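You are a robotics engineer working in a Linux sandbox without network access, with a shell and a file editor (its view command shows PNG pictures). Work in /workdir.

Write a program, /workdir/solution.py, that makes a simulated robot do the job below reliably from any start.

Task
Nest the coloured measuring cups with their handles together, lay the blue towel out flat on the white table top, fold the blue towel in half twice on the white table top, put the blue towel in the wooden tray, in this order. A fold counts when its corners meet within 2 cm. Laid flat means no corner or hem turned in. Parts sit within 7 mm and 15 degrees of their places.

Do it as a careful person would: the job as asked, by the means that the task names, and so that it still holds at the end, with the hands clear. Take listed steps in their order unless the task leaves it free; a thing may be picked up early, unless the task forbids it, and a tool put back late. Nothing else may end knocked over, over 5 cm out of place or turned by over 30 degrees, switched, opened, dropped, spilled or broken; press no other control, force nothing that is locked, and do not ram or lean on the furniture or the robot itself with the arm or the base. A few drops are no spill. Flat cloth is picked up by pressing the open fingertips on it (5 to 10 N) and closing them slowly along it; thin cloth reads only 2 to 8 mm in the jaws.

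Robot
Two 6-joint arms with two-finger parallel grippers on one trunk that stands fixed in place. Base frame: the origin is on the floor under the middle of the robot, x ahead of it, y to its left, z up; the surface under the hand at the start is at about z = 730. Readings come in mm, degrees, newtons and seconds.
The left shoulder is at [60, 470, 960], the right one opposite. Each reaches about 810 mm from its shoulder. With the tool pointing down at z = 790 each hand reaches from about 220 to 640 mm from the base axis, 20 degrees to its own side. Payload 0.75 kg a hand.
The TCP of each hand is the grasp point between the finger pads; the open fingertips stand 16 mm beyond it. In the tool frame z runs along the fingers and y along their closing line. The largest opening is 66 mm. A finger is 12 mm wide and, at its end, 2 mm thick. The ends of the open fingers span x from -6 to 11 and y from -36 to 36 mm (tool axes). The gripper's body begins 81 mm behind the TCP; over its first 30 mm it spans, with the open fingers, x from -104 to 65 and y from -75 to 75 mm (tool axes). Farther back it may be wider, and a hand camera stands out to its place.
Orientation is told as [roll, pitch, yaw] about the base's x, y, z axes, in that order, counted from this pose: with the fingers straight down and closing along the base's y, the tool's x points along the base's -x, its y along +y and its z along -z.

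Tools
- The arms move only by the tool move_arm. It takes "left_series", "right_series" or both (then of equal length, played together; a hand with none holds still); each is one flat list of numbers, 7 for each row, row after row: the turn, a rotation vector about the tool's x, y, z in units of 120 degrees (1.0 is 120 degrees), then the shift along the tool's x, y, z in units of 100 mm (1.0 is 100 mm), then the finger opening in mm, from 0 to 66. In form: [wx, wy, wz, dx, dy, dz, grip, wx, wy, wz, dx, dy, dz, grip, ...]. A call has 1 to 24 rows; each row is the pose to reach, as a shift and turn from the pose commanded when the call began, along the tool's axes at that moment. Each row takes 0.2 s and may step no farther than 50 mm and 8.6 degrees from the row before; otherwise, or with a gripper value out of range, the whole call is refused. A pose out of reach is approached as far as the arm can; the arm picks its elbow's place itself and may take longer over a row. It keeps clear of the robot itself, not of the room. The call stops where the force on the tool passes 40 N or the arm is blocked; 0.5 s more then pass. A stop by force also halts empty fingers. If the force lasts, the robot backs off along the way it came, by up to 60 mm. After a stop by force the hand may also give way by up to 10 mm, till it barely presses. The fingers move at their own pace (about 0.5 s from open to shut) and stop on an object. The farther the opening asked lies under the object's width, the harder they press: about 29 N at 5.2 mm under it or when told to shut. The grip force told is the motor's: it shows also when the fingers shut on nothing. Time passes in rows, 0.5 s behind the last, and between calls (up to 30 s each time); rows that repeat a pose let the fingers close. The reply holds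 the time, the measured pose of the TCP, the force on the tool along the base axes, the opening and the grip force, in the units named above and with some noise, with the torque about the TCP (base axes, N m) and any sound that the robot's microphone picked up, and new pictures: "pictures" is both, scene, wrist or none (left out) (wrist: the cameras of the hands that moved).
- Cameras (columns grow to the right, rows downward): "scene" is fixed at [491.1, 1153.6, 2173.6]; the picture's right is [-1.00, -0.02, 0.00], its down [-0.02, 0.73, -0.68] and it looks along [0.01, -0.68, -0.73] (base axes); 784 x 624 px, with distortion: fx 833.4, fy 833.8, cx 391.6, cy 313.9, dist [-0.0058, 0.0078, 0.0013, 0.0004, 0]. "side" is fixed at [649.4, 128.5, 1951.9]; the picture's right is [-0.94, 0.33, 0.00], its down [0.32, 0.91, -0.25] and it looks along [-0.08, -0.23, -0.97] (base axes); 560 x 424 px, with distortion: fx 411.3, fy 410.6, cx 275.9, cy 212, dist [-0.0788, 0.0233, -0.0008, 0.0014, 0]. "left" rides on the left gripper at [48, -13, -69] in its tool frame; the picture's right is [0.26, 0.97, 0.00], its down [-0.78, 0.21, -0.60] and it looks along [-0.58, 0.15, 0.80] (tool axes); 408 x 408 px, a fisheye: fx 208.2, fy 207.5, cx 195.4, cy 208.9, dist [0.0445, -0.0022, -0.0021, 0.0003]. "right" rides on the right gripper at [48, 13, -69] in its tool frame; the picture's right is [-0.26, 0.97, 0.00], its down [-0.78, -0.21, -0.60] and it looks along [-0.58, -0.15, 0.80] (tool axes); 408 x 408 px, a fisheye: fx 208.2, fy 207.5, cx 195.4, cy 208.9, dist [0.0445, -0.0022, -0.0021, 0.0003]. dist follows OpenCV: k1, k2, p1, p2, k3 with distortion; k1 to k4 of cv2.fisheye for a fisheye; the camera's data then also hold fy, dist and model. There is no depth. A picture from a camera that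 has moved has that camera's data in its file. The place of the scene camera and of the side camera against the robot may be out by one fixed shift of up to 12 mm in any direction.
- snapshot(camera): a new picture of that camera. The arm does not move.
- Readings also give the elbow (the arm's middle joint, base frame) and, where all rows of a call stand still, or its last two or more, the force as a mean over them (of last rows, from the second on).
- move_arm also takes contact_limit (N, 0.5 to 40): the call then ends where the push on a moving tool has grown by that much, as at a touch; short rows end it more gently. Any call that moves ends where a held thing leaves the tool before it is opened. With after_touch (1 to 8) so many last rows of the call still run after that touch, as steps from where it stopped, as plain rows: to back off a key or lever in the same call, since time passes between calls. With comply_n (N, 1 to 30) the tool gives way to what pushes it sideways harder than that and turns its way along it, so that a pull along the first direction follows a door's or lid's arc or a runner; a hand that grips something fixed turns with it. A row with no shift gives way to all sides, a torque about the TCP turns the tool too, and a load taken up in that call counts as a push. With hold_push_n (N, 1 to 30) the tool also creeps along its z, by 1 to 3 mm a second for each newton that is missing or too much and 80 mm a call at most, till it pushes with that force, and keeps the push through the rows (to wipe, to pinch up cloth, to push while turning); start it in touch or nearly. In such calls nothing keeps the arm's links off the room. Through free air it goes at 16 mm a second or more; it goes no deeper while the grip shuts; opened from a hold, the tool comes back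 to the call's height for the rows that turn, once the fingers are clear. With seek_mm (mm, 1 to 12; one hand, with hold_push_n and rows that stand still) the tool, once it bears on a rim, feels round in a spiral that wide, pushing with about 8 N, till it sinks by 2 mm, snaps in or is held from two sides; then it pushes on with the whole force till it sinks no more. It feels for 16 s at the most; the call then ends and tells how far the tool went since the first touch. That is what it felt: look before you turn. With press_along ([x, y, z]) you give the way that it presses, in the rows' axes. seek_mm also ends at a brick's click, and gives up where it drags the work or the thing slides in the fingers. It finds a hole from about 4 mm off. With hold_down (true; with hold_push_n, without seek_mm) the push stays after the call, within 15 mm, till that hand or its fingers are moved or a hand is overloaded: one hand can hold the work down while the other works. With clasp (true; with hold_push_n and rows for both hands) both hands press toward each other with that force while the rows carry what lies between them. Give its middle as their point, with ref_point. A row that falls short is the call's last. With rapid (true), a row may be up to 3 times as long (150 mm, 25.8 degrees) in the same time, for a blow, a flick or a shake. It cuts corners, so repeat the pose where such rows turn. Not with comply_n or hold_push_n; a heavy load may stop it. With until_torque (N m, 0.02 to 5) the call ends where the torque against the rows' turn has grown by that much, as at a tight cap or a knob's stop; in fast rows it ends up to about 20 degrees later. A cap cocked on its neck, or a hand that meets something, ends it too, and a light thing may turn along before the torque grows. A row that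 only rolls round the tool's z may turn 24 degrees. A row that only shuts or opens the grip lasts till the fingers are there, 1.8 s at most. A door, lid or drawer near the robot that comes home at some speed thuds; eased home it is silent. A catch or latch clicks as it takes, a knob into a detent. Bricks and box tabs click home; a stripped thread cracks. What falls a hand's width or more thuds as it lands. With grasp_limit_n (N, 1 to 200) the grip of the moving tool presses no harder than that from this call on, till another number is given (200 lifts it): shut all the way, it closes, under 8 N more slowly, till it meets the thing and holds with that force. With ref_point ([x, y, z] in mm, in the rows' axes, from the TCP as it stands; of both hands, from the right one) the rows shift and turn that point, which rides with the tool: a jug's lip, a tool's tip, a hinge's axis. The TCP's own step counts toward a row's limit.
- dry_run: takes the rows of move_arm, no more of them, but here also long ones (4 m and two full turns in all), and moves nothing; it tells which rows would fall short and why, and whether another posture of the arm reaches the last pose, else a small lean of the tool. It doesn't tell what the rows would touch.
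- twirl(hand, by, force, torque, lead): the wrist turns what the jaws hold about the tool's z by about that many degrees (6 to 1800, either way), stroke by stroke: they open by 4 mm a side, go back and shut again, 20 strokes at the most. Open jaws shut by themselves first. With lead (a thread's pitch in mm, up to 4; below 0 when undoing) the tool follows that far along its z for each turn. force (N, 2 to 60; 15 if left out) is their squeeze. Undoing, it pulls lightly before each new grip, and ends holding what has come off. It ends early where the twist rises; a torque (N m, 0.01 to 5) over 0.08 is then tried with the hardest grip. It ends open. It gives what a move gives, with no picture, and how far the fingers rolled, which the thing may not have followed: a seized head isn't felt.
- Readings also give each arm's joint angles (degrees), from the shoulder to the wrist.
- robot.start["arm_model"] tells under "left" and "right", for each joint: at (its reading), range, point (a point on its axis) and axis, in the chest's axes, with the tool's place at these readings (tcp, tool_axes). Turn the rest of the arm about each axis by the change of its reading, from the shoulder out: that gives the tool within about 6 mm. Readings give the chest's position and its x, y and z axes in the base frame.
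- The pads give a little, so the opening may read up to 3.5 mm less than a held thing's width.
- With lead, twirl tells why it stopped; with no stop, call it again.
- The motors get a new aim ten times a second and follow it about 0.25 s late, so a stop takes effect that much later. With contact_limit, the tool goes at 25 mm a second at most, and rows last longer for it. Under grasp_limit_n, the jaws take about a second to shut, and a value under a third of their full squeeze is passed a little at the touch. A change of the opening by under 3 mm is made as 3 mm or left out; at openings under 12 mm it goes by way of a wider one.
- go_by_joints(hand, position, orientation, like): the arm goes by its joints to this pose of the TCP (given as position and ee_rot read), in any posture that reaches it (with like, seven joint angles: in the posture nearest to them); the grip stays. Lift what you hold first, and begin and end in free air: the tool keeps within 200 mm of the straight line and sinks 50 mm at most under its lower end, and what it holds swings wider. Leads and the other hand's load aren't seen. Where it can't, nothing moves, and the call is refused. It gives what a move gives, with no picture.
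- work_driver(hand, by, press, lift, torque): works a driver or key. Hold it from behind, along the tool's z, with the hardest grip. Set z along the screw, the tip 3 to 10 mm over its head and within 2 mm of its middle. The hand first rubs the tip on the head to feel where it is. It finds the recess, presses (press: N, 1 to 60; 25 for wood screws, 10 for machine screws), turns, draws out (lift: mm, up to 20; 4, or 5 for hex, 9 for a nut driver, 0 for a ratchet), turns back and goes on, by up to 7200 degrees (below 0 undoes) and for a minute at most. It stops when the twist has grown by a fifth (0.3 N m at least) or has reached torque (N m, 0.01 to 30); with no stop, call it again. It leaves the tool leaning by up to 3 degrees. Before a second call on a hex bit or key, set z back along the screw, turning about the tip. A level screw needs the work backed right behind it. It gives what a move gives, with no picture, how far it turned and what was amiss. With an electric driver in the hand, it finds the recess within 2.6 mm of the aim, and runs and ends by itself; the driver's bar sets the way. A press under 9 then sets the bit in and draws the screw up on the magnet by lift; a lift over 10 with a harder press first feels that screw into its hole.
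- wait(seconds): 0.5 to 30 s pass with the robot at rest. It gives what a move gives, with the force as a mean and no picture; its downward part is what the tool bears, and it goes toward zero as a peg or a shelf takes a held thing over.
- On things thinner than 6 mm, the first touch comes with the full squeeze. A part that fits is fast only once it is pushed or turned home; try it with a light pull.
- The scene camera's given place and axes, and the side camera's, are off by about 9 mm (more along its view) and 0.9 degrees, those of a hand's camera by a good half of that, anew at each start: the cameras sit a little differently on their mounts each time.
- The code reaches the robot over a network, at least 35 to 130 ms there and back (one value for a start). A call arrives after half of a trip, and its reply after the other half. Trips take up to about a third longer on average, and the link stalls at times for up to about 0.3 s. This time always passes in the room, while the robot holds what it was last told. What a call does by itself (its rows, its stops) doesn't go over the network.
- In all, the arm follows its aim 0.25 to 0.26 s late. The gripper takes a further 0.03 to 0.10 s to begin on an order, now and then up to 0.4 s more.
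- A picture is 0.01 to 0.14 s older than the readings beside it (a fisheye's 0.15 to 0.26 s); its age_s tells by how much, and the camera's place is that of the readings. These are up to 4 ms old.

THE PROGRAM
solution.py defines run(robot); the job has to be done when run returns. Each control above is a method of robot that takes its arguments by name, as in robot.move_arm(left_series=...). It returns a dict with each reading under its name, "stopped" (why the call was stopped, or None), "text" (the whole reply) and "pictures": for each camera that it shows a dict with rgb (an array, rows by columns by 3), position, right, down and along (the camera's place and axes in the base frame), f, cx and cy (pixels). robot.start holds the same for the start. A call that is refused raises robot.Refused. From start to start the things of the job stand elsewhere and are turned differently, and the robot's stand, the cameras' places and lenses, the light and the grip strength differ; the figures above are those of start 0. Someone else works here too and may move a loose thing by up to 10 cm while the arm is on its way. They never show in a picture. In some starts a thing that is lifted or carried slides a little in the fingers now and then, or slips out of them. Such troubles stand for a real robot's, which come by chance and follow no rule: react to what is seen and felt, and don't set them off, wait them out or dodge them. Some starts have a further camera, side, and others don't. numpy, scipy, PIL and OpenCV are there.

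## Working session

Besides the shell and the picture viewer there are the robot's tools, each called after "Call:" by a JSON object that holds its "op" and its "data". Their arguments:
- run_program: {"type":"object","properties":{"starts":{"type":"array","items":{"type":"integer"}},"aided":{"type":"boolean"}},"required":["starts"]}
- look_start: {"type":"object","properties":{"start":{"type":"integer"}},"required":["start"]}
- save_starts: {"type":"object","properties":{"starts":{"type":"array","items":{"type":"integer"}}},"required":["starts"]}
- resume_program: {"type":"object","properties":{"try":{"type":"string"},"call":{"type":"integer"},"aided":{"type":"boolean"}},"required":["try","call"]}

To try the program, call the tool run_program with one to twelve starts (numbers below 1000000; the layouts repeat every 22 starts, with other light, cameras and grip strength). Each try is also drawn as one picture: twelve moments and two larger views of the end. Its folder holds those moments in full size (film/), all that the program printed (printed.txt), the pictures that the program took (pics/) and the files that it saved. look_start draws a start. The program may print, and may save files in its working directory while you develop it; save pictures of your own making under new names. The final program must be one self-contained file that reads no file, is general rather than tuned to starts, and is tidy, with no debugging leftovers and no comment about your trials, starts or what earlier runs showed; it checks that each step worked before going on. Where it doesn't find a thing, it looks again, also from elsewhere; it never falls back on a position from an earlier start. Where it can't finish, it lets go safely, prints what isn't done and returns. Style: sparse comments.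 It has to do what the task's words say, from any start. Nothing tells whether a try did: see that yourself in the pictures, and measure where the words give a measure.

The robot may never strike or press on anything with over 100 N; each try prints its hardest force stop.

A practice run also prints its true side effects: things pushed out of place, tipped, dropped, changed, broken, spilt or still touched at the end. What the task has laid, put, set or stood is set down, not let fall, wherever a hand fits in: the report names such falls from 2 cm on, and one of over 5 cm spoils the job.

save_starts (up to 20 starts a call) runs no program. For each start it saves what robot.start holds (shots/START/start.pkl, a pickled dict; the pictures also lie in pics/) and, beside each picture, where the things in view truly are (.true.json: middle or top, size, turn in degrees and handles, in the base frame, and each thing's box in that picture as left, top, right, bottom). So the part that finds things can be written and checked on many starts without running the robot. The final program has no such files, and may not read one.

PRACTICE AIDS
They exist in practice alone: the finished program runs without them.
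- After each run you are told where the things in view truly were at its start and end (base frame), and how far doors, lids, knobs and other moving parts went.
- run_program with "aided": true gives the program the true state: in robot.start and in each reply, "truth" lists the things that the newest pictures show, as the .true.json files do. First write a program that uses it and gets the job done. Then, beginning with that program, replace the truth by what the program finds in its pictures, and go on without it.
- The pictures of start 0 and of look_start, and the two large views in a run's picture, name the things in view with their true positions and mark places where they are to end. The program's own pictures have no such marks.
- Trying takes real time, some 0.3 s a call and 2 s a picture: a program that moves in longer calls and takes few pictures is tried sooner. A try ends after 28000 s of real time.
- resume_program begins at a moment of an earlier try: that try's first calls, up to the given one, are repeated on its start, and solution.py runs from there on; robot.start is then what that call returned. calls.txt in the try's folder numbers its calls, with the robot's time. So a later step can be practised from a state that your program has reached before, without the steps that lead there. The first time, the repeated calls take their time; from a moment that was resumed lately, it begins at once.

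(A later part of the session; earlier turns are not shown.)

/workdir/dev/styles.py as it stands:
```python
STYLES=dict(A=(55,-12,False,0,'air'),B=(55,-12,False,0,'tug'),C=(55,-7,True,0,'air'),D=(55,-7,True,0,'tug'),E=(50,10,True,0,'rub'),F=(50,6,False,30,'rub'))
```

```bash
cd /workdir && cat dev/ybase.py; cat src/p9_run.py; cat dev/e3.py; cat dev/devlib.py
```

```text
import os,glob,traceback
RUN,CALL='066_start72',514
def pop():
    for f in sorted(glob.glob('/workdir/tmp/q/*.todo')):
        try: os.rename(f,f[:-5]+'.done'); return open(f[:-5]+'.done').read()
        except OSError: pass
class Lab(Towel):
    def setup(s,rec):
        s.rec=rec; s.G=gauge('055_start72'); s.heights=np.zeros(MAP.shape[:2],np.float32); s.lane=(-400,200); s.near=205
    def corners(s):
        s.rec.snapshot(camera='scene'); return carry(s.G,truth_towel(s.rec)['own_corners'])
    def tell(s,name,d=None):
        c=s.corners(); o=truth_towel(s.rec)
        if d is None: say(name,round(s.rec.t),'h',round(norm(c[0]-c[3])),round(norm(c[1]-c[2])),'|',round(norm(c[0]-c[1])),round(norm(c[2]-c[3])),(c-[0,0,730]).round().astype(int).tolist(),'top',o['top_z']); return c
        m=c[:3].mean(0); say(name,round(s.rec.t),'q',spread4(c),'q3',spread4(c[:3]),np.c_[(c-m)@heading(d),(c-m)@heading(d+90),c[:,2]-730].round().astype(int).tolist(),'top',o['top_z'],[a.width for a in s.rig.arms]); return c
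    def shot(s,name,*cams):
        s.rig.note(s.rec.wait(seconds=0.5))
        for c in cams: s.rec.snapshot(camera=c)
        note(s.rec,name,tips=[tip_of(a.tool()) for a in s.rig.arms],w=[a.width for a in s.rig.arms])
    def finish1(s):
        cr=[e for e in pickle.load(open(f'/workdir/runs/{RUN}/res.pkl','rb')) if e['label']=='crease' and e['call']<CALL][-1]; ends=cr['ends']
        s.find_crease=lambda *a:(ends.mean(0),norm(ends[1]-ends[0]),bearing(ends[1]-ends[0])+90,cr['leans']); s.pinch_crease=lambda *a:None
        s.fold(None,FOLDS[0]); del s.find_crease,s.pinch_crease
    def jaw(s,low,inward,opening,roll,lean=0,flip=0):
        between=math.cos(math.radians(roll))*heading(inward)+math.sin(math.radians(roll))*UP
        return tilted(fingertips(low+between*max(opening,3)/2,inward-90+flip,lean*(-1 if flip else 1)),roll,inward)
    def edge_pose(s,pin,inward,opening,high,most,lean=0):
        opening=max(opening,high+2); roll=min(most,math.degrees(math.asin(high/opening)))
        between=-math.cos(math.radians(roll))*heading(inward)+math.sin(math.radians(roll))*UP
        return tilted(fingertips(pin+between*opening/2,inward-90,lean),roll,inward)
    def spine(s,depth=22,inset=24,opening=40,high=4,most=30,push=4):
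        rig,R=s.rig,s.rig.right; box=s.box=s.scan().rectangle(); s.tell('half',0); say('box',box[:,:2].round().tolist())
        s.e=e=unit(box[3]-box[0]); s.b=bearing(e)-90; s.i=i=heading(s.b); s.pin=pin=box[0]+inset*i+depth*e; s.inset=inset; s.rdepth=depth; P=lambda o:s.edge_pose(pin,s.b+90,o,high,most)
        hover(rig,{R:P(opening)},opening); alight(rig,{R:P(opening)}); s.shot('sp0','right')
        os_=steps(opening,11); stroke(rig,{R:[shifted(P(o),UP*2) for o in os_]},os_,push); nip(rig,[R]); s.shot('sp1','right'); say('spine jaw',R.width,R.squeeze)
    def rpose(s,along,inward,h,tilt=25): return outstretched(s.rig.right,tilted(fingertips(s.pin+along*s.e+inward*s.i+UP*h,s.b),tilt,s.b+90))
    def lift(s,*pts):
        sweep(s.rig,[{s.rig.right:s.rpose(*p)} for p in pts],15)
    def lpose(s,along,depth,h,opening=30,roll=50,lean=0): return s.jaw(s.box[0]+along*s.e+depth*s.i+UP*h,s.b,opening,roll,lean,0)
    def rel(s,name):
        c=s.corners(); k=norm(c-s.box[3]).argsort(); c=c[k]-s.box[0]; r=np.c_[c@s.e,c@s.i,c[:,2]]; say(name,round(s.rec.t),r.round().astype(int).tolist(),[a.width for a in s.rig.arms]); return r
    def enter(s,along=75,depth=16,opening=30,roll=50):
        rig,L=s.rig,s.rig.left; P=lambda d,h:s.lpose(along,d,h,opening,roll); L.grip=opening
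        bring(rig,{L:P(-40,80)}); rig.move(L,P(-25,45)); rig.lower({L:P(-20,3)},[20,10,1]); s.shot('out','left','scene')
        rig.move(L,P(depth,3),step=6); s.shot('in','left'); s.state=along,depth,opening,roll
    def trace(s,to,step=8):
        rig,L=s.rig,s.rig.left; along,depth,opening,roll=s.state; rig.move(L,s.lpose(to,depth,3,opening,roll),step=step); s.state=to,depth,opening,roll; s.shot('tr%d'%to,'left'); s.rel('traced')
    def bite(s,depth=24):
        rig,L=s.rig,s.rig.left; along,_,opening,roll=s.state; rig.move(L,s.lpose(along,depth,3,opening,roll),step=4)
        os_=steps(opening,8); stroke(rig,{L:[s.lpose(along,depth,4,o,roll) for o in os_]},os_,0); nip(rig,[L]); s.shot('bite','left','scene'); r=s.rel('bitten')
    def page(s,*phis):
        C,B=s.box[3],s.box[1]; ax=unit(B-C); R=s.rig.right
        P=lambda f:C+turn(-f*ax)@(s.pin-C)+UP*3
        if P(30)[2]<TABLE: ax=-ax
        sweep(s.rig,[{R:outstretched(R,tilted(fingertips(P(f),s.b),22,s.b+90))} for f in phis],15)
    def underlay(s,back=35,depth=26,roll=35,phi=70):
        rig,L=s.rig,s.rig.left; along=norm(s.box[3]-s.box[0])-back; s.page(5,25,45,phi); s.shot('page','scene'); s.rel('page')
        P=lambda d,h,o=OPEN:s.lpose(along,d,h,o,roll); L.grip=OPEN
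        bring(rig,{L:P(-40,85)}); rig.move(L,P(-22,50)); rig.lower({L:P(-12,3)},[22,10,1]); s.shot('out','left'); rig.move(L,P(depth,3),step=6); s.shot('in','left'); s.rel('in')
        s.page(50,30); s.shot('back','left'); s.rel('back')
        os_=steps(OPEN,8); stroke(rig,{L:[P(depth,4,o) for o in os_]},os_,0); nip(rig,[L]); s.shot('bite','left','scene'); s.rel('bitten')
    def tent(s,back=30,depth=40,push=6):
        rig,L=s.rig,s.rig.left; pin=s.box[3]-back*s.e+depth*s.i
        for lean in range(0,-46,-3):
            P=lambda o:s.edge_pose(pin,s.b,o,4,20,lean)
            if max(strain(L,P(o)) for o in(66,11))<565: break
        hover(rig,{L:P(OPEN)},OPEN); alight(rig,{L:P(OPEN)}); os_=steps(OPEN,11); stroke(rig,{L:[shifted(P(o),UP*2) for o in os_]},os_,push); nip(rig,[L]); s.shot('bite','left','scene'); s.rel('bitten')
    def st(s,c,h,b,roll,dw=0):
        L,R=s.rig.arms; n=heading(b+90); c=at(c,TABLE+h); w=s.width+dw
        P={L:tilted(fingertips(c+w/2*n,b-90,12*heading(b)[0]),roll,b),R:tilted(fingertips(c-w/2*n+s.ahead*heading(b),b),22 if b<-40 else 15,b+90)}
        return {a:rolled(a,T,b) if b>-40 else outstretched(a,T) for a,T in P.items()}
    def udrape(s,width=170,o=(305,-65),B=0,ahead=0,depth=25):
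        rig=s.rig; s.width,s.ahead,s.B=width,ahead,B; m=(tip_of(rig.left.wanted())+tip_of(rig.right.wanted()))/2; d=s.i-0.8*s.e; hang=292-depth+4; o=at(o,TABLE); D=heading(B)
        sweep(rig,[s.st(m+x*d,h,s.b+db,r,dw) for x,h,r,dw,db in((5,95,30,-8,3),(25,180,20,-3,15),(40,hang+30,10,0,35))])
        sweep(rig,[s.st(o+50*D,hang+45,B-25,10),s.st(o,hang+40,B,10)],14); s.shot('uhang','scene','left'); s.tell('uhang',B); say('span',norm(tip_of(rig.left.tool())-tip_of(rig.right.tool())),[a.force for a in rig.arms])
        path=draping(hang,hang+35)[:6]
        sweep(rig,[s.st(o+x*D,h,B,10) for x,h in path],15); s.shot('ulaid','scene','left','right'); c=s.tell('ulaid',B)
        low=c[c[:,2]<760]; say('low',low.round().tolist(),'hands',[tip_of(a.tool()).round() for a in rig.arms]); s.low=low[low[:,2].argmin()]
    def uclose(s,back=22,aside=35,roll=35,high=7):
        rig=s.rig; B=s.B; D=heading(B); p=s.low+back*D-(aside+s.width/2)*heading(B+90)
        sweep(rig,[s.st(p+x*D,h,B,r) for x,h,r in((146-back,105,roll/2),(55,66,roll),(12,high+25,roll),(0,high+13,roll))],12)
        s.end=s.st(p,high,B,roll); rig.lower(s.end,[6,1]); s.shot('uclosed','scene','left','right'); s.tell('closed',B)
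    def uopen(s):
        rig=s.rig; L,R=rig.arms; T=s.end; rig.follow({a:[shifted(T[a],UP*4)] for a in rig.arms}); rig.fingers(rig.arms,14)
        rig.follow({L:[shifted(T[L],UP*h-x*heading(s.B)) for x,h in((25,10),(40,30),(40,70))],R:[shifted(T[R],UP*h-x*heading(s.B+90)) for x,h in((18,14),(30,35),(34,70))]},step=10)
        s.shot('ufree','scene','left','right'); s.tell('quarter',s.B)
    def udrop(s):
        rig=s.rig; L,R=rig.arms; T=s.end; rig.fingers([L],OPEN); s.shot('udrop','left'); s.tell('dropped',s.B); rig.fingers([R],14)
        rig.follow({L:[shifted(T[L],UP*h) for h in(12,30,70)],R:[shifted(T[R],UP*h-x*heading(s.B+90)) for x,h in((18,14),(30,35),(34,70))]},step=10)
        s.shot('ufree','scene','left','right'); s.tell('quarter',s.B)
    def ab(s,name):
        c=s.corners(); say(name,round(s.rec.t),'q',spread4(c),(c-[0,0,730]).round().astype(int).tolist(),'tips',[(tip_of(a.tool())-[0,0,730]).round().astype(int).tolist() for a in s.rig.arms],[a.width for a in s.rig.arms],'top',truth_towel(s.rec)['top_z']); return c
    def uclose2(s,back=35,aside=33,roll=35,high=7):
        rig=s.rig; B=s.B; D=heading(B); N=heading(B+90); p=s.low+back*D-(aside+s.width/2)*N
        sweep(rig,[s.st(p+x*D,h,B,r) for x,h,r in((140-back,105,roll/2),(62,75,roll),(40,55,roll))],12); s.shot('upeek','scene','left','right'); c=s.ab('peek')
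        low=c[c[:,2].argsort()[:2]]; p=((low@D).mean()+back)*D+((low@N).max()-aside-s.width/2)*N
        sweep(rig,[s.st(p+x*D,h,B,roll) for x,h in((12,high+25),(0,high+13))],12)
        s.end=s.st(p,high,B,roll); rig.lower(s.end,[6,1]); s.shot('uclosed','scene','left','right'); s.ab('closed')
    def take(s,k,share=0.5,depth=28,opening=46,high=6,most=30,push=4,twist=0):
        rig,R=s.rig,s.rig.right; box=s.box=s.scan().rectangle(); park(rig,rig.left); s.c0=s.ab('before'); a,b=box[k],box[k-3]; s.inward=inward=bearing(b-a)+90+twist
        s.pin=pin=a+share*(b-a)+depth*heading(inward); s.depth=depth; say('box',box[:,:2].round().tolist())
        for lean in range(0,45,3):
            P=lambda o:s.edge_pose(pin,inward,o,high,most,lean)
            if max(strain(R,P(o)) for o in(opening,13))<562: break
        hover(rig,{R:P(opening)},opening); alight(rig,{R:P(opening)}); s.shot('take0','right')
        os_=steps(opening,14); stroke(rig,{R:[shifted(P(o),UP*2) for o in os_]},os_,push); nip(rig,[R]); s.shot('take1','right','scene'); say('lean',lean); s.ab('taken')
    def hp(s,p,h,inward,roll=20): return {s.rig.right:rolled(s.rig.right,tilted(fingertips(at(p,TABLE+h),inward-90),roll,inward),inward)}
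    def go(s,name,*pts,step=15):
        sweep(s.rig,[s.hp(*p) for p in pts],step); s.shot(name,'scene','right'); s.ab(name)
    def traypose(s): return carry(s.G,np.array([414,-475,736.])),-4
    def free(s,inward,opening=20):
        rig,R=s.rig,s.rig.right; T=R.wanted(); rig.fingers([R],opening)
        rig.follow({R:[outstretched(R,shifted(T,UP*h-x*heading(inward))) for x,h in((8,10),(18,35),(22,90))]},step=10); s.shot('free','scene','right'); s.ab('free')
        bring(rig,{R:outstretched(R,fingertips(at(tip_of(T)+80*heading(inward),TABLE+230),90))}); s.shot('end','scene','right')
    def drag(s,centre,final,long,high=65,floor=6,a=70,b=170,parts=5,roll=20):
        rig=s.rig; d0,d1=-heading(s.inward),-heading(final); span=long-s.depth-35
        P0,P1=s.pin-span*d0,at(centre,TABLE)+(long/2-s.depth-span)*d1; C=np.array([P0,P0+a*d0,P1-b*d1,P1]); t=np.linspace(0,1,200)[:,None]
        tail=(1-t)**3*C[0]+3*t*(1-t)**2*C[1]+3*t*t*(1-t)*C[2]+t**3*C[3]; way=unit(np.gradient(tail,axis=0)); left=np.r_[norm(np.diff(tail,axis=0))[::-1].cumsum()[::-1],0]
        pts=[(s.pin,12,s.inward,roll)]+[(tail[k]+(span-0.35*high)*way[k],high,bearing(way[k])+180,roll) for k in range(0,200,5)]
        pts+=[(P1+(span-0.35*high*f)*d1,floor+10+(high-floor-10)*f,final,roll) for f in (1,0.5,0)]
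        for k,part in enumerate(np.array_split(np.arange(len(pts)),parts)): s.go('drag%d'%k,*[pts[j] for j in part])
    def reopen(s):
        rub(s.rig,s.rig.arms,52,4); rise(s.rig,s.rig.arms)
    def iron(s,arm,apex,inward,start=14,end=OPEN,push=4,depth=52):
        rig=s.rig; d=heading(inward); P=s.pinch_pose(arm,[(apex+(depth-start/2)*d,inward+90)],0,(0,180))
        hover(rig,{arm:P},start); alight(rig,{arm:P}); s.shot('iron0',arm.name)
        rub(rig,[arm],end,push,-(end-start)/2*d); s.shot('iron1',arm.name); s.ab('ironed'); rise(rig,[arm],45); s.shot('iron2',arm.name,'scene'); s.ab('after')
    def pat(s,arm,apex,inward,push=6,rows=8):
        rig=s.rig; d=heading(inward); P=s.pinch_pose(arm,[(apex+7*d,inward+90)],0,(0,180))
        arm.grip=3; bring(rig,{arm:shifted(P,UP*80)}); rig.move(arm,shifted(P,UP*40+15*d)); rig.lower({arm:shifted(P,15*d)},[26,18]); s.shot('pat0',arm.name)
        rig.move(arm,shifted(P,11*d+UP*10),shifted(P,5*d+UP*5),shifted(P,UP*1),step=3); rig.send({arm:arm.aims([arm.goal]*rows,push)},landed=True); s.shot('pat1',arm.name); s.ab('pressed')
        rise(rig,[arm],40); s.shot('pat2',arm.name); s.ab('patted')
def run(robot):
    global QUIET; QUIET=True
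    global RUN,CALL; code=pop(); RUN,CALL=code.split()[1],int(code.split()[2]); rec=Rec(robot); rig=resume(rec,RUN,CALL); T=Lab(rig,[]); T.setup(rec); t0=time.time()
    try: exec(code,dict(globals(),T=T,rig=rig,rec=rec,L=rig.left,R=rig.right))
    except Exception as e: say(traceback.format_exc()[-500:])
    finally: rec.save(); pickle.dump(RES,open('res.pkl','wb')); say('clock',round(t0)%10000,round(time.time())%10000)


# ---------------------------------------------------------------- the job

def run(robot):
    rig = Rig(robot)
    nesting = Nesting(rig)
    towel = Towel(rig, nesting.cups)
    undone = []
    try:
        nesting.survey()
        nesting.nest()
    except (Trouble, robot.Refused) as trouble:
        undone.append(f"nesting the cups ({trouble}), and all of the towel's steps")
    if not undone:
        try:
            park(rig, *rig.arms)
            towel.finish()
        except (Trouble, robot.Refused) as trouble:
            undone.append(f"folding and stowing the towel ({trouble})")
    try:
        park(rig, *rig.arms)
    except (Trouble, robot.Refused) as trouble:
        undone.append(f"parking the hands ({trouble})")
    print("Not done: " + "; ".join(undone) if undone else "Done.")
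import random, traceback, os
def pairs(o):
    c=np.array(o['own_corners']); return round(norm(c[0]-c[1])),round(norm(c[2]-c[3]))
class Dev(Towel):
    used=None; o=None; views=0; stage=0; trials=0; var=None
    def mark(s,m): rec=s.rig.robot; s.out.append(m); print('##',m,len(rec.log)-1,round(rec.t),truth_of(rec))
    def scan(s):
        chart=Towel.scan(s); rec=s.rig.robot; s.o=o=truth_towel(rec); share=chart.area/LENGTH/WIDTH; used,s.used=s.used,None; s.last=used
        note(rec,'scan',share=share,used=used,laid=list(s.laid),truth=o)
        if o is None: s.mark('?')
        elif used=='F': s.mark('F'+'/'.join(map(str,flaw(o))))
        elif used=='rough': s.mark('r')
        elif used=='f1': s.mark(f'h{max(pairs(o))}')
        elif used=='f2': s.mark(f"q{spread4(np.array(o['own_corners']))}")
        elif used=='st': s.mark(f"e{spread4(np.array(o['own_corners']))}")
        return chart
    def trail(s):
        l=Towel.trail(s); s.mark(f't{l:.0f}'); return l
    def lies_flat(s,chart):
        o=s.o; rec=s.rig.robot
        if o is None or not chart.whole or o['lies_open']<0.93 or chart.area<0.9*LENGTH*WIDTH: return False
        f=flaw(o); fl=chart.flaws(*SIZES[0])
        if fl[0]<20 and fl[1]<20 and s.views<2 and s.last:
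            s.views+=1; note(rec,'closeups',flaw=f,flaws=Chart(chart.views+s.corner_views(chart.rectangle())).flaws(*SIZES[0]),far=fl)
        return f.max()<=9 and o['lies_open']>=0.97 or (s.lays>=3 or rec.t>LIMIT-350) and f.max()<=28 and o['lies_open']>=0.95
    def folded(s,chart,folds):
        share=chart.area/LENGTH/WIDTH; note(s.rig.robot,'folded',folds=folds,flaws=chart.flaws(*SIZES[folds]),share=share,truth=truth_towel(s.rig.robot))
        return chart.whole and abs(share*2**folds-0.98)<0.25
    def vary(s,fold):
        s.var=s.R.choice([5,9,13,17]),s.R.choice([54,66,66]),s.R.choice('TL'); fold.push,fold.opening=s.var[:2]
    def pinch_crease(s,poses,fold):
        rig=s.rig
        if fold is FOLDS[0] or s.var[2]=='T': Towel.pinch_crease(s,poses,fold)
        else:
            for arm in rig.arms: alight(rig,{arm:poses[arm]}); rub(rig,[arm],11,fold.push)
            nip(rig,rig.arms)
        note(rig.robot,'var',var=s.var if fold is FOLDS[1] else None)
    def fold(s,chart,fold):
        rig=s.rig; k=FOLDS.index(fold)+1
        if k==2:
            for n in range(s.trials):
                if n and n%3==0: chart=s.scan()
                s.vary(fold); note(rig.robot,'trial',n=n); middle,width,lying,leans=s.find_crease(chart,fold)
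                s.pinch_crease(s.bar(fold,middle,width,lying,leans),fold); probe(rig,'shut','left','right')
                rub(rig,rig.arms,fold.opening,9); rise(rig,rig.arms)
            if s.trials: s.used='f1'; chart=s.scan()
            s.trials=0 if s.trials else 12; s.vary(fold); s.out.append(str(s.var).replace(' ','').replace("'",''))
        note(rig.robot,f'fold{k}',box=chart.rectangle()); Towel.fold(s,chart,fold); s.used=f'f{k}'; s.lays=0
    def pick(s):
        d=s.R.choice([32,42]); s.scoop=(d,s.R.choice([5,8]),s.R.choice([68,50]),*s.R.choice([(d+6,5),(d+6,0.5),(22,0.5)]))
    def stow(s,box):
        rig=s.rig; first=box
        for n in range(3):
            s.pick(); note(rig.robot,'stowtrial',scoop=s.scoop,box=box,truth=s.o); park(rig,rig.left); s.scoop_up(box); s.lay_down(first.mean(0),135); s.used='st'
            chart=s.scan(); box=chart.rectangle()
            if not s.folded(chart,2): raise Trouble('spoilt')
        s.pick(); note(rig.robot,'stow',scoop=s.scoop,box=box,truth=s.o); Towel.stow(s,box)
    def stowed(s):
        ok,seen=Towel.stowed(s); o=truth_towel(s.rig.robot); note(s.rig.robot,'stowed',ok=ok,truth=o)
        s.mark(f"s{o and spread4(np.array(o['own_corners']))}{'+' if ok else '-'}"); return ok,seen
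    def let_go(s):
        import sys; e=sys.exc_info()[1]
        if e is not None: note(s.rig.robot,'trouble',e=str(e)); s.used=None; s.mark('!'+str(e)[-9:].replace(' ','_'))
        Towel.let_go(s)
def run(robot):
    global QUIET; QUIET=True
    rec=Rec(robot); rec.limit=LIMIT; out=[]; R=random.Random(int(abs(robot.start['left_position'][0]*977+robot.start['right_position'][1]*131)*10))
    m=re.search(r'start(\d+)',os.getcwd())
    try:
        rig=Rig(rec); rec.rig=rig; N=Nesting(rig); N.survey(); keep(N,'survey.pkl')
        N.nest(); park(rig,*rig.arms); keep(N); T=Dev(rig,N.cups); T.out=out; T.R=R; T.trials=12*(int(m[1])%2 if m else R.randrange(2)); T.mark(f'N{round(rec.t)}/{len(N.failed)}')
        for k in range(6):
            try:
                T.finish(); T.mark(f'DONE{rec.t:.0f}')
                if rec.t>LIMIT-300: break
            except Trouble as e: T.mark('!!'+str(e)[-9:])
            except Exception as e: print(traceback.format_exc()); T.mark('CRASH '+repr(e)[:40]); T.let_go()
    except (Trouble,Timeout) as e: out.append('END '+str(e))
    finally: rec.save(); pickle.dump(RES,open('res.pkl','wb')); say(' '.join(out))
LIMIT=1650

import pickle, time, copy
np.set_printoptions(precision=1, suppress=True, linewidth=200)
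say=print
_dbg=[]
def print(*a,**k):
    if 'View' in globals() and not _dbg and QUIET: _dbg.append(open('dbg.txt','w'))
    say(*a,**(dict(file=_dbg[0],flush=True) if _dbg else {}))
QUIET=False
class Timeout(BaseException): pass
class Rec:
    limit=1e9
    def __init__(s, robot):
        s.rig=None; s.base=0; s.robot=robot; s.start=robot.start; s.Refused=robot.Refused; s.log=[('start',{},robot.start)]; s.last=robot.start; s.t=robot.start.get('t',0)
    def __getattr__(s,name):
        f=getattr(s.robot,name)
        def g(**kw):
            if s.t>s.limit: raise Timeout()
            t0=time.time(); r=f(**kw); r['wall']=time.time()-t0; r['arms']=copy.deepcopy([a.__dict__ for a in s.rig.arms]) if s.rig else None; s.log.append((name,kw,r)); s.last=r; s.t=r.get('t',s.t); r.get('stopped') and print('STOP',r['stopped'][:60]); return r
        return g
    def save(s): print('wall',round(sum(r.get('wall',0) for _,_,r in s.log[1:])),'pics',round(sum(r.get('wall',0) for n,_,r in s.log[1:] if n=='snapshot')),'sim',round(s.t-s.start['t'])); pickle.dump(s.log,open('log.pkl','wb'))
def towel_truth(rec,cam='side'):
    r=rec.snapshot(camera=cam)
    for o in r.get('truth',[]) if isinstance(r.get('truth'),list) else r.get('truth',{}).get('things',[]):
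        if 'towel' in o['name']: return o
def things(r):
    t=r.get('truth',[]); return t['things'] if isinstance(t,dict) else t
def true_cups(truth):
    out={}
    D=[120,90,82,70,61,52,39]
    for o in truth:
        if 'measure' in o['name']:
            i=int(np.argmin([abs(o['size'][1]-d) for d in D])); a=math.radians(o['yaw'])
            out[i]=np.array([o['centre'][0]-25*math.cos(a),o['centre'][1]-25*math.sin(a),o['yaw'],*o['foot_top_z'],o['tilt']])
    return out
def keep(obj,name='state.pkl'):
    rig=obj.rig; rb=rig.robot; rig.robot=None
    d=dict(arms=[a.__dict__ for a in rig.arms],cups=[{k:v for k,v in c.__dict__.items() if k not in('pinches','stations')} for c in obj.cups],bare=obj.bare)
    pickle.dump(d,open(name,'wb')); rig.robot=rb
def restore(rec,path):
    d=pickle.load(open(path,'rb'))
    rig=Rig.__new__(Rig); rig.robot=rec; rig.stopped=None; rig.arms=[]
    for a in d['arms']:
        arm=Arm.__new__(Arm); arm.__dict__.update(a); rig.arms.append(arm)
    rig.left,rig.right=rig.arms; rec.rig=rig
    return rig,d
def gauge(run):
    d=pickle.load(open(f'/workdir/runs/{run}/survey.pkl','rb')); s=int(run.split('start')[1])%22
    import json,glob
    tr={}
    for f in glob.glob(f'/workdir/shots/{s}/pics/*.true.json'):
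        t=json.load(open(f)); tr.update(true_cups(t['things'] if isinstance(t,dict) else t))
    ks=[k for k in tr if d['cups'][k]['pose'] is not None]
    A=np.array([tr[k][:2] for k in ks]); B=np.array([d['cups'][k]['pose'][:2,3] for k in ks])
    a,b=A-A.mean(0),B-B.mean(0); th=math.atan2((a[:,0]*b[:,1]-a[:,1]*b[:,0]).sum(),(a*b).sum())
    G=pose((0,0,0),turn(UP*math.degrees(th))); G[:2,3]=B.mean(0)-G[:2,:2]@A.mean(0)
    return G
def tw(rec,G,label='',cam='side'):
    o=towel_truth(rec,cam)
    if o is None: print(label,'towel not in view'); return None
    c=carry(G,o['own_corners']); print(label,'call',len(rec.log)-1+rec.base,c.round().astype(int).tolist(),'open',o['lies_open'],'top',o['top_z'],{k:v for k,v in o.items() if k not in('name','centre','corners','top_z','own_corners','lies_open','box')} or ''); return c
def resume(rec,run,call):
    """call: number in calls.txt of that run"""
    log=pickle.load(open(f'/workdir/runs/{run}/log.pkl','rb'))
    total=int(open(f'/workdir/runs/{run}/calls.txt').read().strip().split('\n')[-1].split()[0]); i=call-(total-(len(log)-1)); assert i>0
    rig=Rig.__new__(Rig); rig.robot=rec; rig.stopped=None; rig.arms=[]
    for a in log[i][2]['arms']:
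        arm=Arm.__new__(Arm); arm.__dict__.update(a); rig.arms.append(arm)
    rig.left,rig.right=rig.arms; rec.rig=rig; rec.base=call
    if 'left_width' in log[i][2]: rig.note(log[i][2])
    return rig
def report(rig): print('   ',*[f'{a.name} {tip_of(a.tool())} err {a.tool()[:3,3]-a.wanted()[:3,3]} w {a.width} g {a.squeeze} f {a.force};' for a in rig.arms])
def shots(rig,*names):
    rig.note(rig.robot.wait(seconds=0.5))
    for n in names: rig.robot.snapshot(camera=n)
def meets(c): print('   meet 0-3',(c[0]-c[3]).round(),'1-2',(c[1]-c[2]).round(),'0-1',(c[0]-c[1]).round(),'3-2',(c[3]-c[2]).round())
def spread4(c): return round(max(norm(a-b) for a in c for b in c))
def truth_of(rec):
    for n,k,r in rec.log[::-1]:
        for o in things(r):
            if 'towel' in o['name']:
                c=np.array(o['own_corners']); d=lambda i,j:round(norm(c[i]-c[j]))
                return f"open {o['lies_open']} top {o['top_z']} sides {d(0,1),d(1,2),d(2,3),d(3,0)} diag {d(0,2),d(1,3)} {c.astype(int).tolist()}"
        if n=='snapshot': break
    return ''

def truth_towel(rec):
    for n,k,r in rec.log[::-1][:12]:
        for o in things(r):
            if 'towel' in o['name']: return o
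def flaw(o):
    """how far each own corner is from the best fitting true rectangle"""
    c=np.array(o['own_corners'])[:,:2]; best=None
    for m in (1,-1):
        A=np.array([[-215,-146*m],[215,-146*m],[215,146*m],[-215,146*m]],float); w=np.ones(4)
        for _ in range(12):
            a,b=A-w@A/w.sum(),c-w@c/w.sum(); th=math.atan2((w*(a[:,0]*b[:,1]-a[:,1]*b[:,0])).sum(),(w[:,None]*a*b).sum())
            e=norm(a@turn(UP*math.degrees(th))[:2,:2].T-b); w=1/(9+e**2)
        if best is None or e.sum()<best.sum(): best=e
    order=sorted(range(4),key=lambda k:(c[k,0]>c[:,0].mean(),-c[k,1]))
    return best[order].round().astype(int)
RES=[]
def probe(rig,label,*cams):
    rec=rig.robot
    if not hasattr(rec,'log'): return
    if cams!=('scene',): rig.note(rec.wait(seconds=0.5))
    for c in cams: rec.snapshot(camera=c)
    note(rec,label,w=[a.width for a in rig.arms],sq=[a.squeeze for a in rig.arms],tips=[tip_of(a.tool()) for a in rig.arms])
def note(rec,label,**k):
    o=None
    for n,kw,r in rec.log[::-1]:
        if n!='snapshot' or o is not None: break
        o=next((x for x in things(r) if 'towel' in x['name']),None)
    RES.append(dict(label=label,call=len(rec.log)-1,t=rec.t,o=o,**k))
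```

```bash
cd /workdir && cat src/p5_cloth.py; ls tmp/q | tail -30
```

```text
# ---------------------------------------------------------------- seeing the towel and the tray

LENGTH, WIDTH = 430.0, 292.0
CHECKS = 36.0
TRAY = 288.0, 228.0, 30.0
TRAY_FLOOR = 6.0
MAP = np.stack(np.meshgrid(np.arange(130, 800, CELL), np.arange(-740, 360, CELL), [TABLE]), -1)[:, :, 0]


def disc(radius):
    return cv2.getStructuringElement(cv2.MORPH_ELLIPSE, (2 * round(radius / CELL) + 1,) * 2)


def on_map(image, points):
    return sample(image, (np.asarray(points)[..., :2] - MAP[0, 0, :2]) / CELL)


def blueness(view):
    r, g, b = cv2.split(view.image)
    return np.minimum(b - r, 3.5 * np.minimum(g - r, b - g)) / (b + r + 0.1)


def woodness(view):
    return np.float32((view.hue > 14) & (view.hue < 48)) * (5 * view.saturation - 1).clip(0, 1)


def mosaic(views, measure, level):
    """Lays a measure of the pictures out on MAP, favouring near views. Also tells which cells were seen."""
    points = MAP + UP * (level - TABLE)
    total = weight = 0
    for view in views:
        uv = view.project(points)
        share = sample(unblocked(view), uv) * np.float32(300 / norm(points - view.pose[:3, 3])) ** 8
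        total, weight = total + share * sample(measure(view), uv), weight + share
    return total / (weight + 1e-9), weight > 1e-4


def largest_patch(mask):
    count, labels, stats, _ = cv2.connectedComponentsWithStats(np.uint8(mask))
    if count < 2:
        return np.zeros(mask.shape, np.uint8)
    return np.uint8(binary_fill_holes(labels == 1 + stats[1:, cv2.CC_STAT_AREA].argmax()))


def outline_of(mask):
    """The mask's edge as points CELL apart, anticlockwise from above."""
    contour = max(cv2.findContours(mask, cv2.RETR_EXTERNAL, cv2.CHAIN_APPROX_NONE)[0], key=len)[::-1, 0]
    points = MAP[contour[:, 1], contour[:, 0]]
    points = (points + np.roll(points, 1, 0) + np.roll(points, -1, 0)) / 3
    run = np.r_[0, norm(np.diff(points, axis=0)).cumsum()]
    return np.stack([np.interp(np.arange(0, run[-1], CELL), run, p) for p in points.T], 1)


def line_through(points):
    """A point and a direction, running from the first of the points to the last."""
    dx, dy, x, y = cv2.fitLine(np.float32(points[:, :2]), cv2.DIST_HUBER, 2, 0.01, 0.01)[:, 0]
    along = np.array([dx, dy, 0.0])
    return np.array([x, y, TABLE]), along * (1 if along @ (points[-1] - points[0]) > 0 else -1)


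def crossing(first, second):
    (p, u), (q, v) = first, second
    return p + u * np.cross(q - p, v)[2] / (np.cross(u, v)[2] + 1e-9)


class Corner:
    """A place where the outline turns; blunt is how much of its apex is missing."""

    def __init__(self, points):
        middle = len(points) // 2
        for start, end, missing in ((13, 36, 15), (6, 28, 8)):
            before = line_through(points[middle - end:middle - start + 1])
            after = line_through(points[middle + start:middle + end + 1])
            self.angle = 180 - (bearing(after[1]) - bearing(before[1]) + 90) % 360 + 90
            self.inward = bearing(after[1]) + self.angle / 2
            self.apex = crossing(before, after) if self.angle > 20 else points[middle]
            self.blunt = norm(points - self.apex).min()
            self.tip = self.apex + heading(self.inward) * max(0, self.blunt - 5)
            self.square = abs(self.angle - 90) < 14 and self.blunt < missing
            if self.square:
                break


class Chart:
    """The towel as seen from above."""

    def __init__(self, views, level=TABLE + 1):
        self.views = views
        self.shade, seen = mosaic(views, blueness, level)
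        strongest = cv2.dilate(self.shade, disc(7))
        blue = (self.shade > 0.07) & (self.shade > 0.4 * strongest) & (cv2.dilate(strongest, disc(20)) > 0.22)
        self.mask = largest_patch(cv2.morphologyEx(np.uint8(blue), cv2.MORPH_CLOSE, disc(24)))
        self.area = self.mask.sum() * CELL**2
        self.found = self.area > 2500
        self.corners, self.whole = [], False
        if not self.found:
            return
        self.middle = MAP[self.mask > 0].mean(0)
        self.outline = points = outline_of(self.mask)
        unseen = on_map(cv2.dilate(np.uint8(~seen), disc(12)), points[None])[0] > 0
        self.whole = not unseen.any()
        back, on = unit(points - np.roll(points, 20, 0)), unit(np.roll(points, -20, 0) - points)
        turning = np.degrees(np.arctan2(np.cross(back, on)[:, 2], (back * on).sum(1)))
        for k in np.flatnonzero((turning > 42) & (turning == maximum_filter1d(turning, 41, mode="wrap"))):
            near = np.arange(k - 36, k + 37) % len(points)
            if not unseen[near[23:-23]].any():
                self.corners.append(Corner(points[near]))

    def hem(self, start, end):
        """From 0 to 1, how well the checks to the left of this line run along it."""
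        along = unit(end - start)
        s, t = np.meshgrid(np.arange(30, norm(end - start) - 30, CELL), np.arange(8, 62, CELL))
        points = start + s[..., None] * along + t[..., None] * np.cross(UP, along)
        strip, cloth = on_map(self.shade, points), on_map(self.mask, points)
        size = 27, 27
        level = cv2.blur(strip, size)
        stripes = sum(cv2.blur((cv2.blur(strip, way) - level) ** 2, size) for way in ((27, 1), (1, 27)))
        return float((cloth * stripes / (cv2.blur((strip - level) ** 2, size) + 1e-4)).mean())

    def weave(self, point):
        """The bearing of the checks around this point, give or take right angles."""
        slope = cv2.Sobel(self.shade, -1, 1, 0) + 1j * cv2.Sobel(self.shade, -1, 0, 1)
        weights = np.exp(-(norm(MAP - point) / 28) ** 2) * self.mask
        return math.degrees(np.angle((weights * slope**4 / (np.abs(slope) ** 2 + 1e-6)).sum())) / 4

    def bites(self, corner, opening):
        """The two pinches nearest to the corner that have both fingertips on the cloth and a ridge along the weave."""
        points = MAP[norm(MAP - corner.tip) < 90]
        cloth, found = cv2.erode(self.mask, disc(3)), []
        first = corner.inward + (self.weave(corner.tip + 32 * heading(corner.inward)) - corner.inward) % 90
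        for yaw in (first, first - 90):
            pads = np.array([s * heading(yaw) + t * opening / 2 * heading(yaw + 90) for s in (-8, 8) for t in (-1, 1)])
            costs = norm(points - corner.tip) + 100 * (1 - on_map(cloth, points[:, None] + pads)).sum(1)
            found.append((costs.min(), points[costs.argmin()], yaw))
        return [(point, yaw) for _, point, yaw in sorted(found, key=lambda option: option[0])]

    def bulge(self, start, end):
        """How far the outline keeps away from this line."""
        return norm(np.linspace(start, end, 30)[:, None] - self.outline).min(1).max()

    def rectangle(self):
        """The corners of four lines fitted to the outline, anticlockwise, with the nearer long side first."""
        points = self.outline
        box = np.array([at(p, TABLE) for p in cv2.boxPoints(cv2.minAreaRect(np.float32(points[:, :2])))])
        box = box if np.cross(box[1] - box[0], box[2] - box[1])[2] > 0 else box[::-1]
        for _ in range(2):
            ways = unit(np.roll(box, -1, 0) - box)
            nearest = np.cross(ways, points[:, None] - box)[..., 2].argmin(1)
            sides = [points[nearest == k] for k in range(4)]
            if min(map(len, sides)) >= 10:
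                lines = [line_through(side[(side @ way).argsort()]) for side, way in zip(sides, ways)]
                box = np.array([crossing(lines[k - 1], lines[k]) for k in range(4)])
        sides = np.roll(box, -1, 0) - box
        return np.roll(box, -(norm(sides) + np.roll(norm(sides), 2) - 0.1 * sides[:, 1]).argmax(), 0)

    def flaws(self, deep, wide):
        """How far the outline is from a rectangle of this size, and how much of its bluntest corner is missing."""
        if not self.whole:
            return math.inf, math.inf
        box, points, apexes, blunts, skews = self.rectangle(), self.outline, [], [], []
        for k in range(4):
            outward = unit(unit(box[k] - box[k - 1]) + unit(box[k] - box[k - 3]))
            near = points[((points @ outward).argmax() + np.arange(-36, 37)) % len(points)]
            before, after = line_through(near[:24]), line_through(near[49:])
            apexes.append(crossing(before, after))
            blunts.append(((apexes[-1] - near) @ outward).min())
            skews.append(abs(wrap(bearing(after[1]) - bearing(before[1]) - 90)))
        sides = np.roll(apexes, -1, 0) - apexes
        dent = np.cross(unit(sides), points[:, None] - apexes)[..., 2].min(1).max()
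        print('   flaws', norm(sides), round(dent), np.round(skews), np.round(blunts))  # DEBUG
        return max(dent, *skews, *np.abs(norm(sides) - [wide, deep] * 2) - 2), max(blunts)


def dark_stripe(shade, point, way, along):
    """How far along way the middle of the nearest dark stripe lies from point."""
    s, t = np.meshgrid(np.arange(-CHECKS, CHECKS + 1, CELL), np.arange(8, 62, CELL))
    profile, weights = on_map(shade, point + s[..., None] * way + t[..., None] * along).mean(0), np.hanning(s.shape[1])
    wave = (profile - np.average(profile, weights=weights)) * weights * np.exp(2j * np.pi * s[0] / CHECKS)
    return np.angle(wave.sum()) * CHECKS / (2 * np.pi)


def hanging_length(view, top):
    """How far the towel reaches down from top, seen from the left."""
    aside, down = np.meshgrid(np.arange(-130, 131, CELL), np.arange(0, top[2] - TABLE, CELL))
    uv = view.project(top + aside[..., None] * heading(0) - down[..., None] * UP)
    blue = cv2.morphologyEx(np.uint8(sample(blueness(view), uv) > 0.08), cv2.MORPH_CLOSE, disc(20))
    return down[largest_patch(blue) > 0].max(initial=0)


def find_tray(views):
    """The tray's pose, with x along it, or None."""
    wood, seen = mosaic(views, woodness, TABLE + TRAY[2])
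    layers = np.float32(np.dstack([wood * seen, seen]))
    x, y = np.meshgrid(*[np.arange(-180, 181, CELL)] * 2)

    def mean(weights):
        sums = cv2.filter2D(layers, -1, np.float32(weights / weights.sum()), borderType=cv2.BORDER_CONSTANT)
        return (sums[..., 0] + 0.07) / (sums[..., 1] + 0.14)

    best = 0.42, None
    for yaw in range(-90, 90, 3):
        along, across = heading(yaw), heading(yaw + 90)
        outside = np.maximum(np.abs(x * along[0] + y * along[1]) - TRAY[0] / 2, np.abs(x * across[0] + y * across[1]) - TRAY[1] / 2)
        scores = mean((outside < 0) * np.where(outside < -20, 0.1, 1)) - mean((outside >= 0) & (outside < 16))
        cell = np.unravel_index(scores.argmax(), scores.shape)
        if scores[cell] > best[0]:
            best = scores[cell], standing(*MAP[cell][:2], yaw, TABLE + TRAY_FLOOR)
    print('   tray', round(float(best[0]), 2), None if best[1] is None else (best[1][:2, 3], round(yaw_of(best[1]))))  # DEBUG
    return best[1]


def near_edge(views):
    """The x from which on the table is there."""
    top, _ = mosaic(views, lambda view: np.float32((view.saturation < 0.2) | (blueness(view) > 0.07)), TABLE)
    rows = np.abs(MAP[:, 0, 1] + 100) < 200
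    gaps = MAP[0, (top[rows].mean(0) < 0.7) & (MAP[0, :, 0] < 330), 0]
    return gaps.max(initial=MAP[0, 0, 0])
01.done
02.done
03.done
06.done
07.done
08.done
10.done
11.done
13.done
14.done
15.done
16.done
```

```bash
cd /workdir && ls -lt tmp/q | head -8; for f in $(ls -t tmp/q/*.done | head -8); do echo "== $f"; cat $f; done; cat tmp/dry2.py; cat tmp/sm.py; ls runs | tail -12
```

```text
total 48
-rw-r--r-- 1 agent agent 662 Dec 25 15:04 16.done
-rw-r--r-- 1 agent agent 614 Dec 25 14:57 15.done
-rw-r--r-- 1 agent agent 154 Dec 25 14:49 14.done
-rw-r--r-- 1 agent agent 536 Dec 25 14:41 13.done
-rw-r--r-- 1 agent agent 137 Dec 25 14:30 11.done
-rw-r--r-- 1 agent agent 262 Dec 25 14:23 10.done
-rw-r--r-- 1 agent agent 173 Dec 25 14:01 08.done
== tmp/q/16.done
# 055_start72 427
T.reopen(); box=T.scan().rectangle(); c=T.ab('flat'); inw=bearing(unit(box[1]-box[2])+unit(box[3]-box[2]))
T.pat(R,box[2],inw); T.pat(R,box[2],inw,18,16); rig.move(R,shifted(R.wanted(),UP*120))
inw=bearing(unit(box[1]-box[0])+unit(box[3]-box[0])); u,v=heading(inw-45),heading(inw+45); a=at(c[1],TABLE); T.misses=0
for off in (30,11):
    P=T.pinch_pose(L,[(a+off*u+28*v,inw-45)],0,(0,180)); T.pinch({L:P}); T.shot('held%d'%off,'left'); T.ab('held')
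    rig.lower({L:shifted(P,-25*v)},[20,10,3]); rub(rig,[L],58,6); rise(rig,[L],45); T.shot('rel%d'%off,'left'); c=T.ab('released %d'%off); a=at(c[1],TABLE); rig.move(L,shifted(L.wanted(),UP*40))
== tmp/q/15.done
# 055_start72 427
T.reopen(); box=T.scan().rectangle(); c=T.ab('flat'); inw=bearing(unit(box[1]-box[2])+unit(box[3]-box[2])); say(box[2],inw)
T.iron(R,box[2],inw,depth=50)
rig.move(R,shifted(R.wanted(),UP*40))
for off in (11,30):
    c=T.ab('c'); a=at(c[3],TABLE) if c[3][2]<736 else box[2]; u,v=heading(inw-45),heading(inw+45)
    P=T.pinch_pose(R,[(a+off*u+28*v,inw-45)],0,(0,180)); T.pinch({R:P}); T.shot('held%d'%off,'right'); T.ab('held')
    rig.lower({R:P},[20,10,3]); T.withdraw([R]); T.shot('rel%d'%off,'right'); T.ab('released %d'%off)
    T.iron(R,a,inw,depth=58); rig.move(R,shifted(R.wanted(),UP*40))
== tmp/q/14.done
FOLDS[0].trailing=8; FOLDS[0].place=(350,-135)
T.take(2,depth=32,opening=52,most=20); c,f=T.traypose(); T.drag(c-12*heading(f+90),f+90,146); T.free(f+90)
== tmp/q/13.done
FOLDS[0].trailing=8; FOLDS[0].place=(350,-135)
T.finish1(); T.spine(inset=20); T.underlay(); T.udrape(); T.uclose2(); T.uopen(); T.ab('quarter')
T.take(1); p,i=T.pin,T.inward; d=heading(i); hang=215-28+5
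T.go('h60',(p,12,i),(p+10*d,60,i)); T.go('h120',(p+35*d,120,i)); T.go('hang',(p+70*d,180,i),(p+90*d,hang+45,i))
c,f=T.traypose(); f+=180; D=heading(f); e=c-(107-28)*D
T.go('over',((p+e+hang*D)/2,hang+55,(i+f)/2),(e+(hang+10)*D,hang+55,f))
T.go('land',*[(e+(hang+10-x)*D,h+6,f) for x,h in draping(hang,hang+10)],(e,16,f)); T.free(f)
== tmp/q/11.done
FOLDS[0].trailing=8; FOLDS[0].place=(350,-135)
T.finish1(); T.spine(inset=20); T.underlay(); T.udrape(); T.uclose(); T.uopen(); T.scan()
== tmp/q/10.done
FOLDS[0].trailing=3; FOLDS[0].place=(350,-125)
T.finish1(); T.spine(); T.lift((0,0,12),(8,4,60),(18,12,120)); T.shot('lifted','scene'); r=T.rel('lifted')
T.enter(92); T.trace(125); T.trace(round(r[0,0]-38)); T.bite(); T.udrape(); T.uclose(); T.uopen(); T.scan()
== tmp/q/08.done
FOLDS[0].trailing=35; FOLDS[0].place=(375,-105)
T.finish1(); T.side_scoop(inset=(30,38),push=8,leans=(-12,20)); T.udrape(); T.uclose(back=36); T.uopen2(); T.pat(); T.scan()
== tmp/q/07.done
FOLDS[0].place=(330,-50)
T.finish1(); T.cfold(); T.scan()
exec(open('/workdir/tmp/vw.py').read())
log=load('025_start0'); base=[r for n,k,r in log if 'left_width' in r][-1]
from scipy.spatial import ConvexHull
from scipy.optimize import nnls
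PARTS=[np.vstack([finger_points(50,-1),finger_points(50,1)])[[0,1,2,3,44,45,46,47,48,49,50,51,92,93,94,95]],np.array([[x,y,z] for x in (35,68) for y in (-32,32) for z in (-58,-100)],float),
  np.array([[x,side*y,z] for x,y in ((-104,10),(-60,45),(0,75),(35,55),(65,10)) for side in (-1,1) for z in (-81,-111)],float),np.array([45*heading(a)+UP*z for a in range(0,360,45) for z in (-111,-230)])]
def hulld(A,B):
    M=np.vstack([np.c_[A.T,-B.T],1e3*np.r_[np.ones(len(A)),np.zeros(len(B))],1e3*np.r_[np.zeros(len(A)),np.ones(len(B))]]); M[:3]-=np.outer(A.mean(0),np.r_[np.ones(len(A)),-np.ones(len(B))])
    return nnls(M,np.r_[0,0,0,1e3,1e3])[1]
def apart(A,B):
    if min(norm(carry(A,(0,0,z))-carry(B,(0,0,z))) for z in (0,-100,-200))>330: return 120
    return min(hulld(carry(A,a),carry(B,b)) for a in PARTS for b in PARTS)
class FR(Rig):
    def __init__(s):
        s.arms=[mkarm(a) for a in copy.deepcopy(log[-1][2]['arms'])]; s.left,s.right=s.arms; s.left.offset=np.zeros(3); s.right.offset=np.zeros(3); s.stopped=None; s.robot=s; s.t=0; s.close={}
    def wait(s,seconds): s.t+=seconds
    def note(s,r): pass
    def look(s,*a): s.t+=1; return [None]
    def send(s,aims,grips=None,landed=False,**k):
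        for arm,qs in aims.items():
            Q=np.array([arm.aim]+list(qs)); st=np.abs(np.diff(Q,axis=0)).max()
            for q in qs:
                T=arm.tool(q); w=T[:3,3]-200*T[:3,2]
                if clearance(T)<0 or (w[0]<165 and w[2]<1050 and abs(w[1])<380) or q[4]<12 or st>14 or arm.room(q)<1 or (s.tw.heights is not None and s.tw.touches(T) and s.label!='stow') or (arm is s.right and w[1]<s.tw.tray[1,3]-150): print('     !',s.label,arm.name,'tip',tip_of(T).round(),'wrist',w.round(),'q',q.round(),'step',round(st),'touch',s.tw.touches(T)); break
            arm.aim=qs[-1]; arm.q=arm.goal.copy()
            if grips and arm in grips: arm.grip=grips[arm][-1]
            arm.width=max(arm.grip,3); arm.squeeze=8
        s.t+=0.7+0.2*len(qs)
        d=min(apart(*[a.tool(aims[a][k] if a in aims else a.q) for a in s.arms]) for k in range(len(qs))); s.close[s.label]=min(s.close.get(s.label,999),round(d))
class C:
    def __init__(s,p,inw,sq=True): s.tip=s.apex=at(p,TABLE); s.inward=inw; s.square=sq; s.blunt=2; s.angle=90

class FC:
    mask=np.ones(MAP.shape[:2],np.uint8); corners=[]; views=[]; shade=None
    def bites(s,c,o): return [(c.tip+11*heading(c.inward+45*k)+30*heading(c.inward-45*k),c.inward+45*k) for k in (1,-1)]
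    def hem(s,a,b): return 0.9
    def rectangle(s): return s.box
note=probe=lambda *a,**k:None
QUIET=False; _p=say
def print(*a,**k): (a and str(a[0]).startswith('     !')) and _p(*a)
mosaic=lambda *a:(None,None); dark_stripe=lambda *a:6.5
def rect(m,ang,across,along):
    d,n=heading(ang),heading(ang+90); return np.array([m-across/2*d+along/2*n,m-across/2*d-along/2*n,m+across/2*d-along/2*n,m+across/2*d+along/2*n])
exec(open('/workdir/dev/styles.py').read())
cases=[(255,(420,240),(555,-499,-3)),(205,(410,280),(493,-441,8)),(255,(410,180),(458,-545,1)),(255,(520,180),(458,-545,1)),(155,(450,230),(431,-489,11)),(205,(410,280),(369,-520,5)),(205,(410,280),(484,-560,-6))]
for near,nest,tray in cases:
    rig=FR(); cups=[Cup(*k) for k in CUP_KINDS]
    for i,c in enumerate(cups): c.foot=TABLE+4*i; c.pose=standing(*nest,30,c.foot)
    tw_=Towel(rig,cups); rig.tw=tw_; tw_.near=near; tw_.tray=standing(*tray,736); find_tray=lambda v:standing(*tray,736); rig.label='tray'
    tw_.look_at_tray(); S=tw_.site(); _p('==',near,nest,tray,'mid',tw_.middle,'site',S); out=[]
    ch=FC(); Chart=lambda v,*a:ch
    def do(label,f):
        rig.label='scan'; tw_.scan(); rig.label=label; t=rig.t
        try: r=f(); out.append(f"{label}:{round(rig.t-t)}"+('' if r in (None,True) else 'NO'))
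        except Trouble as e: _p('  ',label,'TROUBLE',e)
    y=tw_.middle
    for L in (290,490):
        hanging_length=lambda *a:L
        ch.corners=[C((350,20),-90),C((310,y-100),10)]; do(f'double{L}',lambda:tw_.double_over(ch))
    def rough(a,b):
        g=tw_.corner_grips(ch,dict(zip(rig.arms,(a,b))),b.tip-a.tip)
        if g is None: return False
        tw_.pinch(g); tw_.lay_roughly(b.tip-a.tip)
    do('rough1',lambda:rough(C((520,y+245),-118,False),C((285,y-106),11)))
    do('rough2',lambda:rough(C((285,y+86),-11),C((520,y-255),118,False)))
    m,ang=S; b=rect(m,ang,285,423)
    do('near',lambda:tw_.lay_flat((C(b[0],ang-45),C(b[1],ang+45))))
    do('far',lambda:rough(C(b[3],ang-135),C(b[2],ang+135)))
    do('views',lambda:bool(tw_.corner_views(b)))
    ch.box=b; do('fold1',lambda:tw_.fold(ch,FOLDS[0]))
    pl=at((FOLDS[0].place[0],min(FOLDS[0].place[1],tw_.lane[1]-166)),TABLE); ch.box=rect(pl+107*heading(FOLDS[0].trailing),FOLDS[0].trailing,209,290); do('fold2',lambda:tw_.fold(ch,FOLDS[1]))
    do('stow',lambda:tw_.stow(rect(at((FOLDS[1].place[0],min(FOLDS[1].place[1],tw_.lane[1]-215)),TABLE)+73*heading(FOLDS[1].trailing),FOLDS[1].trailing-90,214,146)))
    _p('  ',*out); _p('   apart',{k:v for k,v in rig.close.items() if v<100})
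import sys
src=open('/workdir/tmp/dry2.py').read().split("class C:")[0]; exec(src)
exec(open('/workdir/dev/'+sys.argv[1]).read())
import traceback
note=probe=lambda *a,**k:None
_p=say
def print(*a,**k): pass
run='050_start36'; log=load(run); R=pickle.load(open(f'runs/{run}/res.pkl','rb')); V=views_of(log); st=pickle.load(open(f'runs/{run}/state.pkl','rb'))
cups=[Cup(*k) for k in CUP_KINDS]
for c,d in zip(cups,st['cups']): c.__dict__.update(d)
rig=FR(); T=Dev(rig,cups); T.out=[]; T.trials=2; T.R=random.Random(1); rig.tw=T; rig.label=''; T.near=205; T.tray=standing(450,-470,0,736); apart=lambda *a:99
scans=[r for r in R if r['label']=='scan']
first=[balance(v) for v in V if v.j<scans[0]['call']][-6:-4]
rig.look=lambda *a:first[-1:]*len(a)
_q=_p; _p=lambda *a:None if str(a[0]).startswith('     !') else _q(*a)
T.look_at_tray(); _p(T.tray[:3,3],T.middle)
for r in scans[:1]+scans[5:16:2]+scans[14:15]:
    vs=[balance(v) for v in V if v.j<=r['call']][-4:]; rig.look=lambda *a:vs[:len(a)]; rig.log=log[:r['call']+1]; T.chart=lambda *a:Chart(vs)
    T.used=None; T.trails=0; T.laid=[]; t=time.time()
    try:
        ch=T.scan(); T.last='F'; flat=T.lies_flat(ch); T.spread(ch); e=''
    except Trouble as x: e=str(x); T.let_go()
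    except Exception: e=traceback.format_exc()
    _p(r['call'],r['state'],round(r['share'],2),flat,T.used,e,round(time.time()-t))
    try:
        if flat: T.fold(ch,FOLDS[0])
        if r['state'] and r['share']>0.4: _p(T.folded(ch,1)); T.fold(ch,FOLDS[1]); T.stow(ch.rectangle()); _p(T.stowed()[0])
    except Trouble as x: _p(x)
_p(T.out)
058_start72
059_start72
060_start72
061_start72
062_start72
063_start72
064_start72
065_start72
066_start72
067_start72
068_start72
069_start72
```

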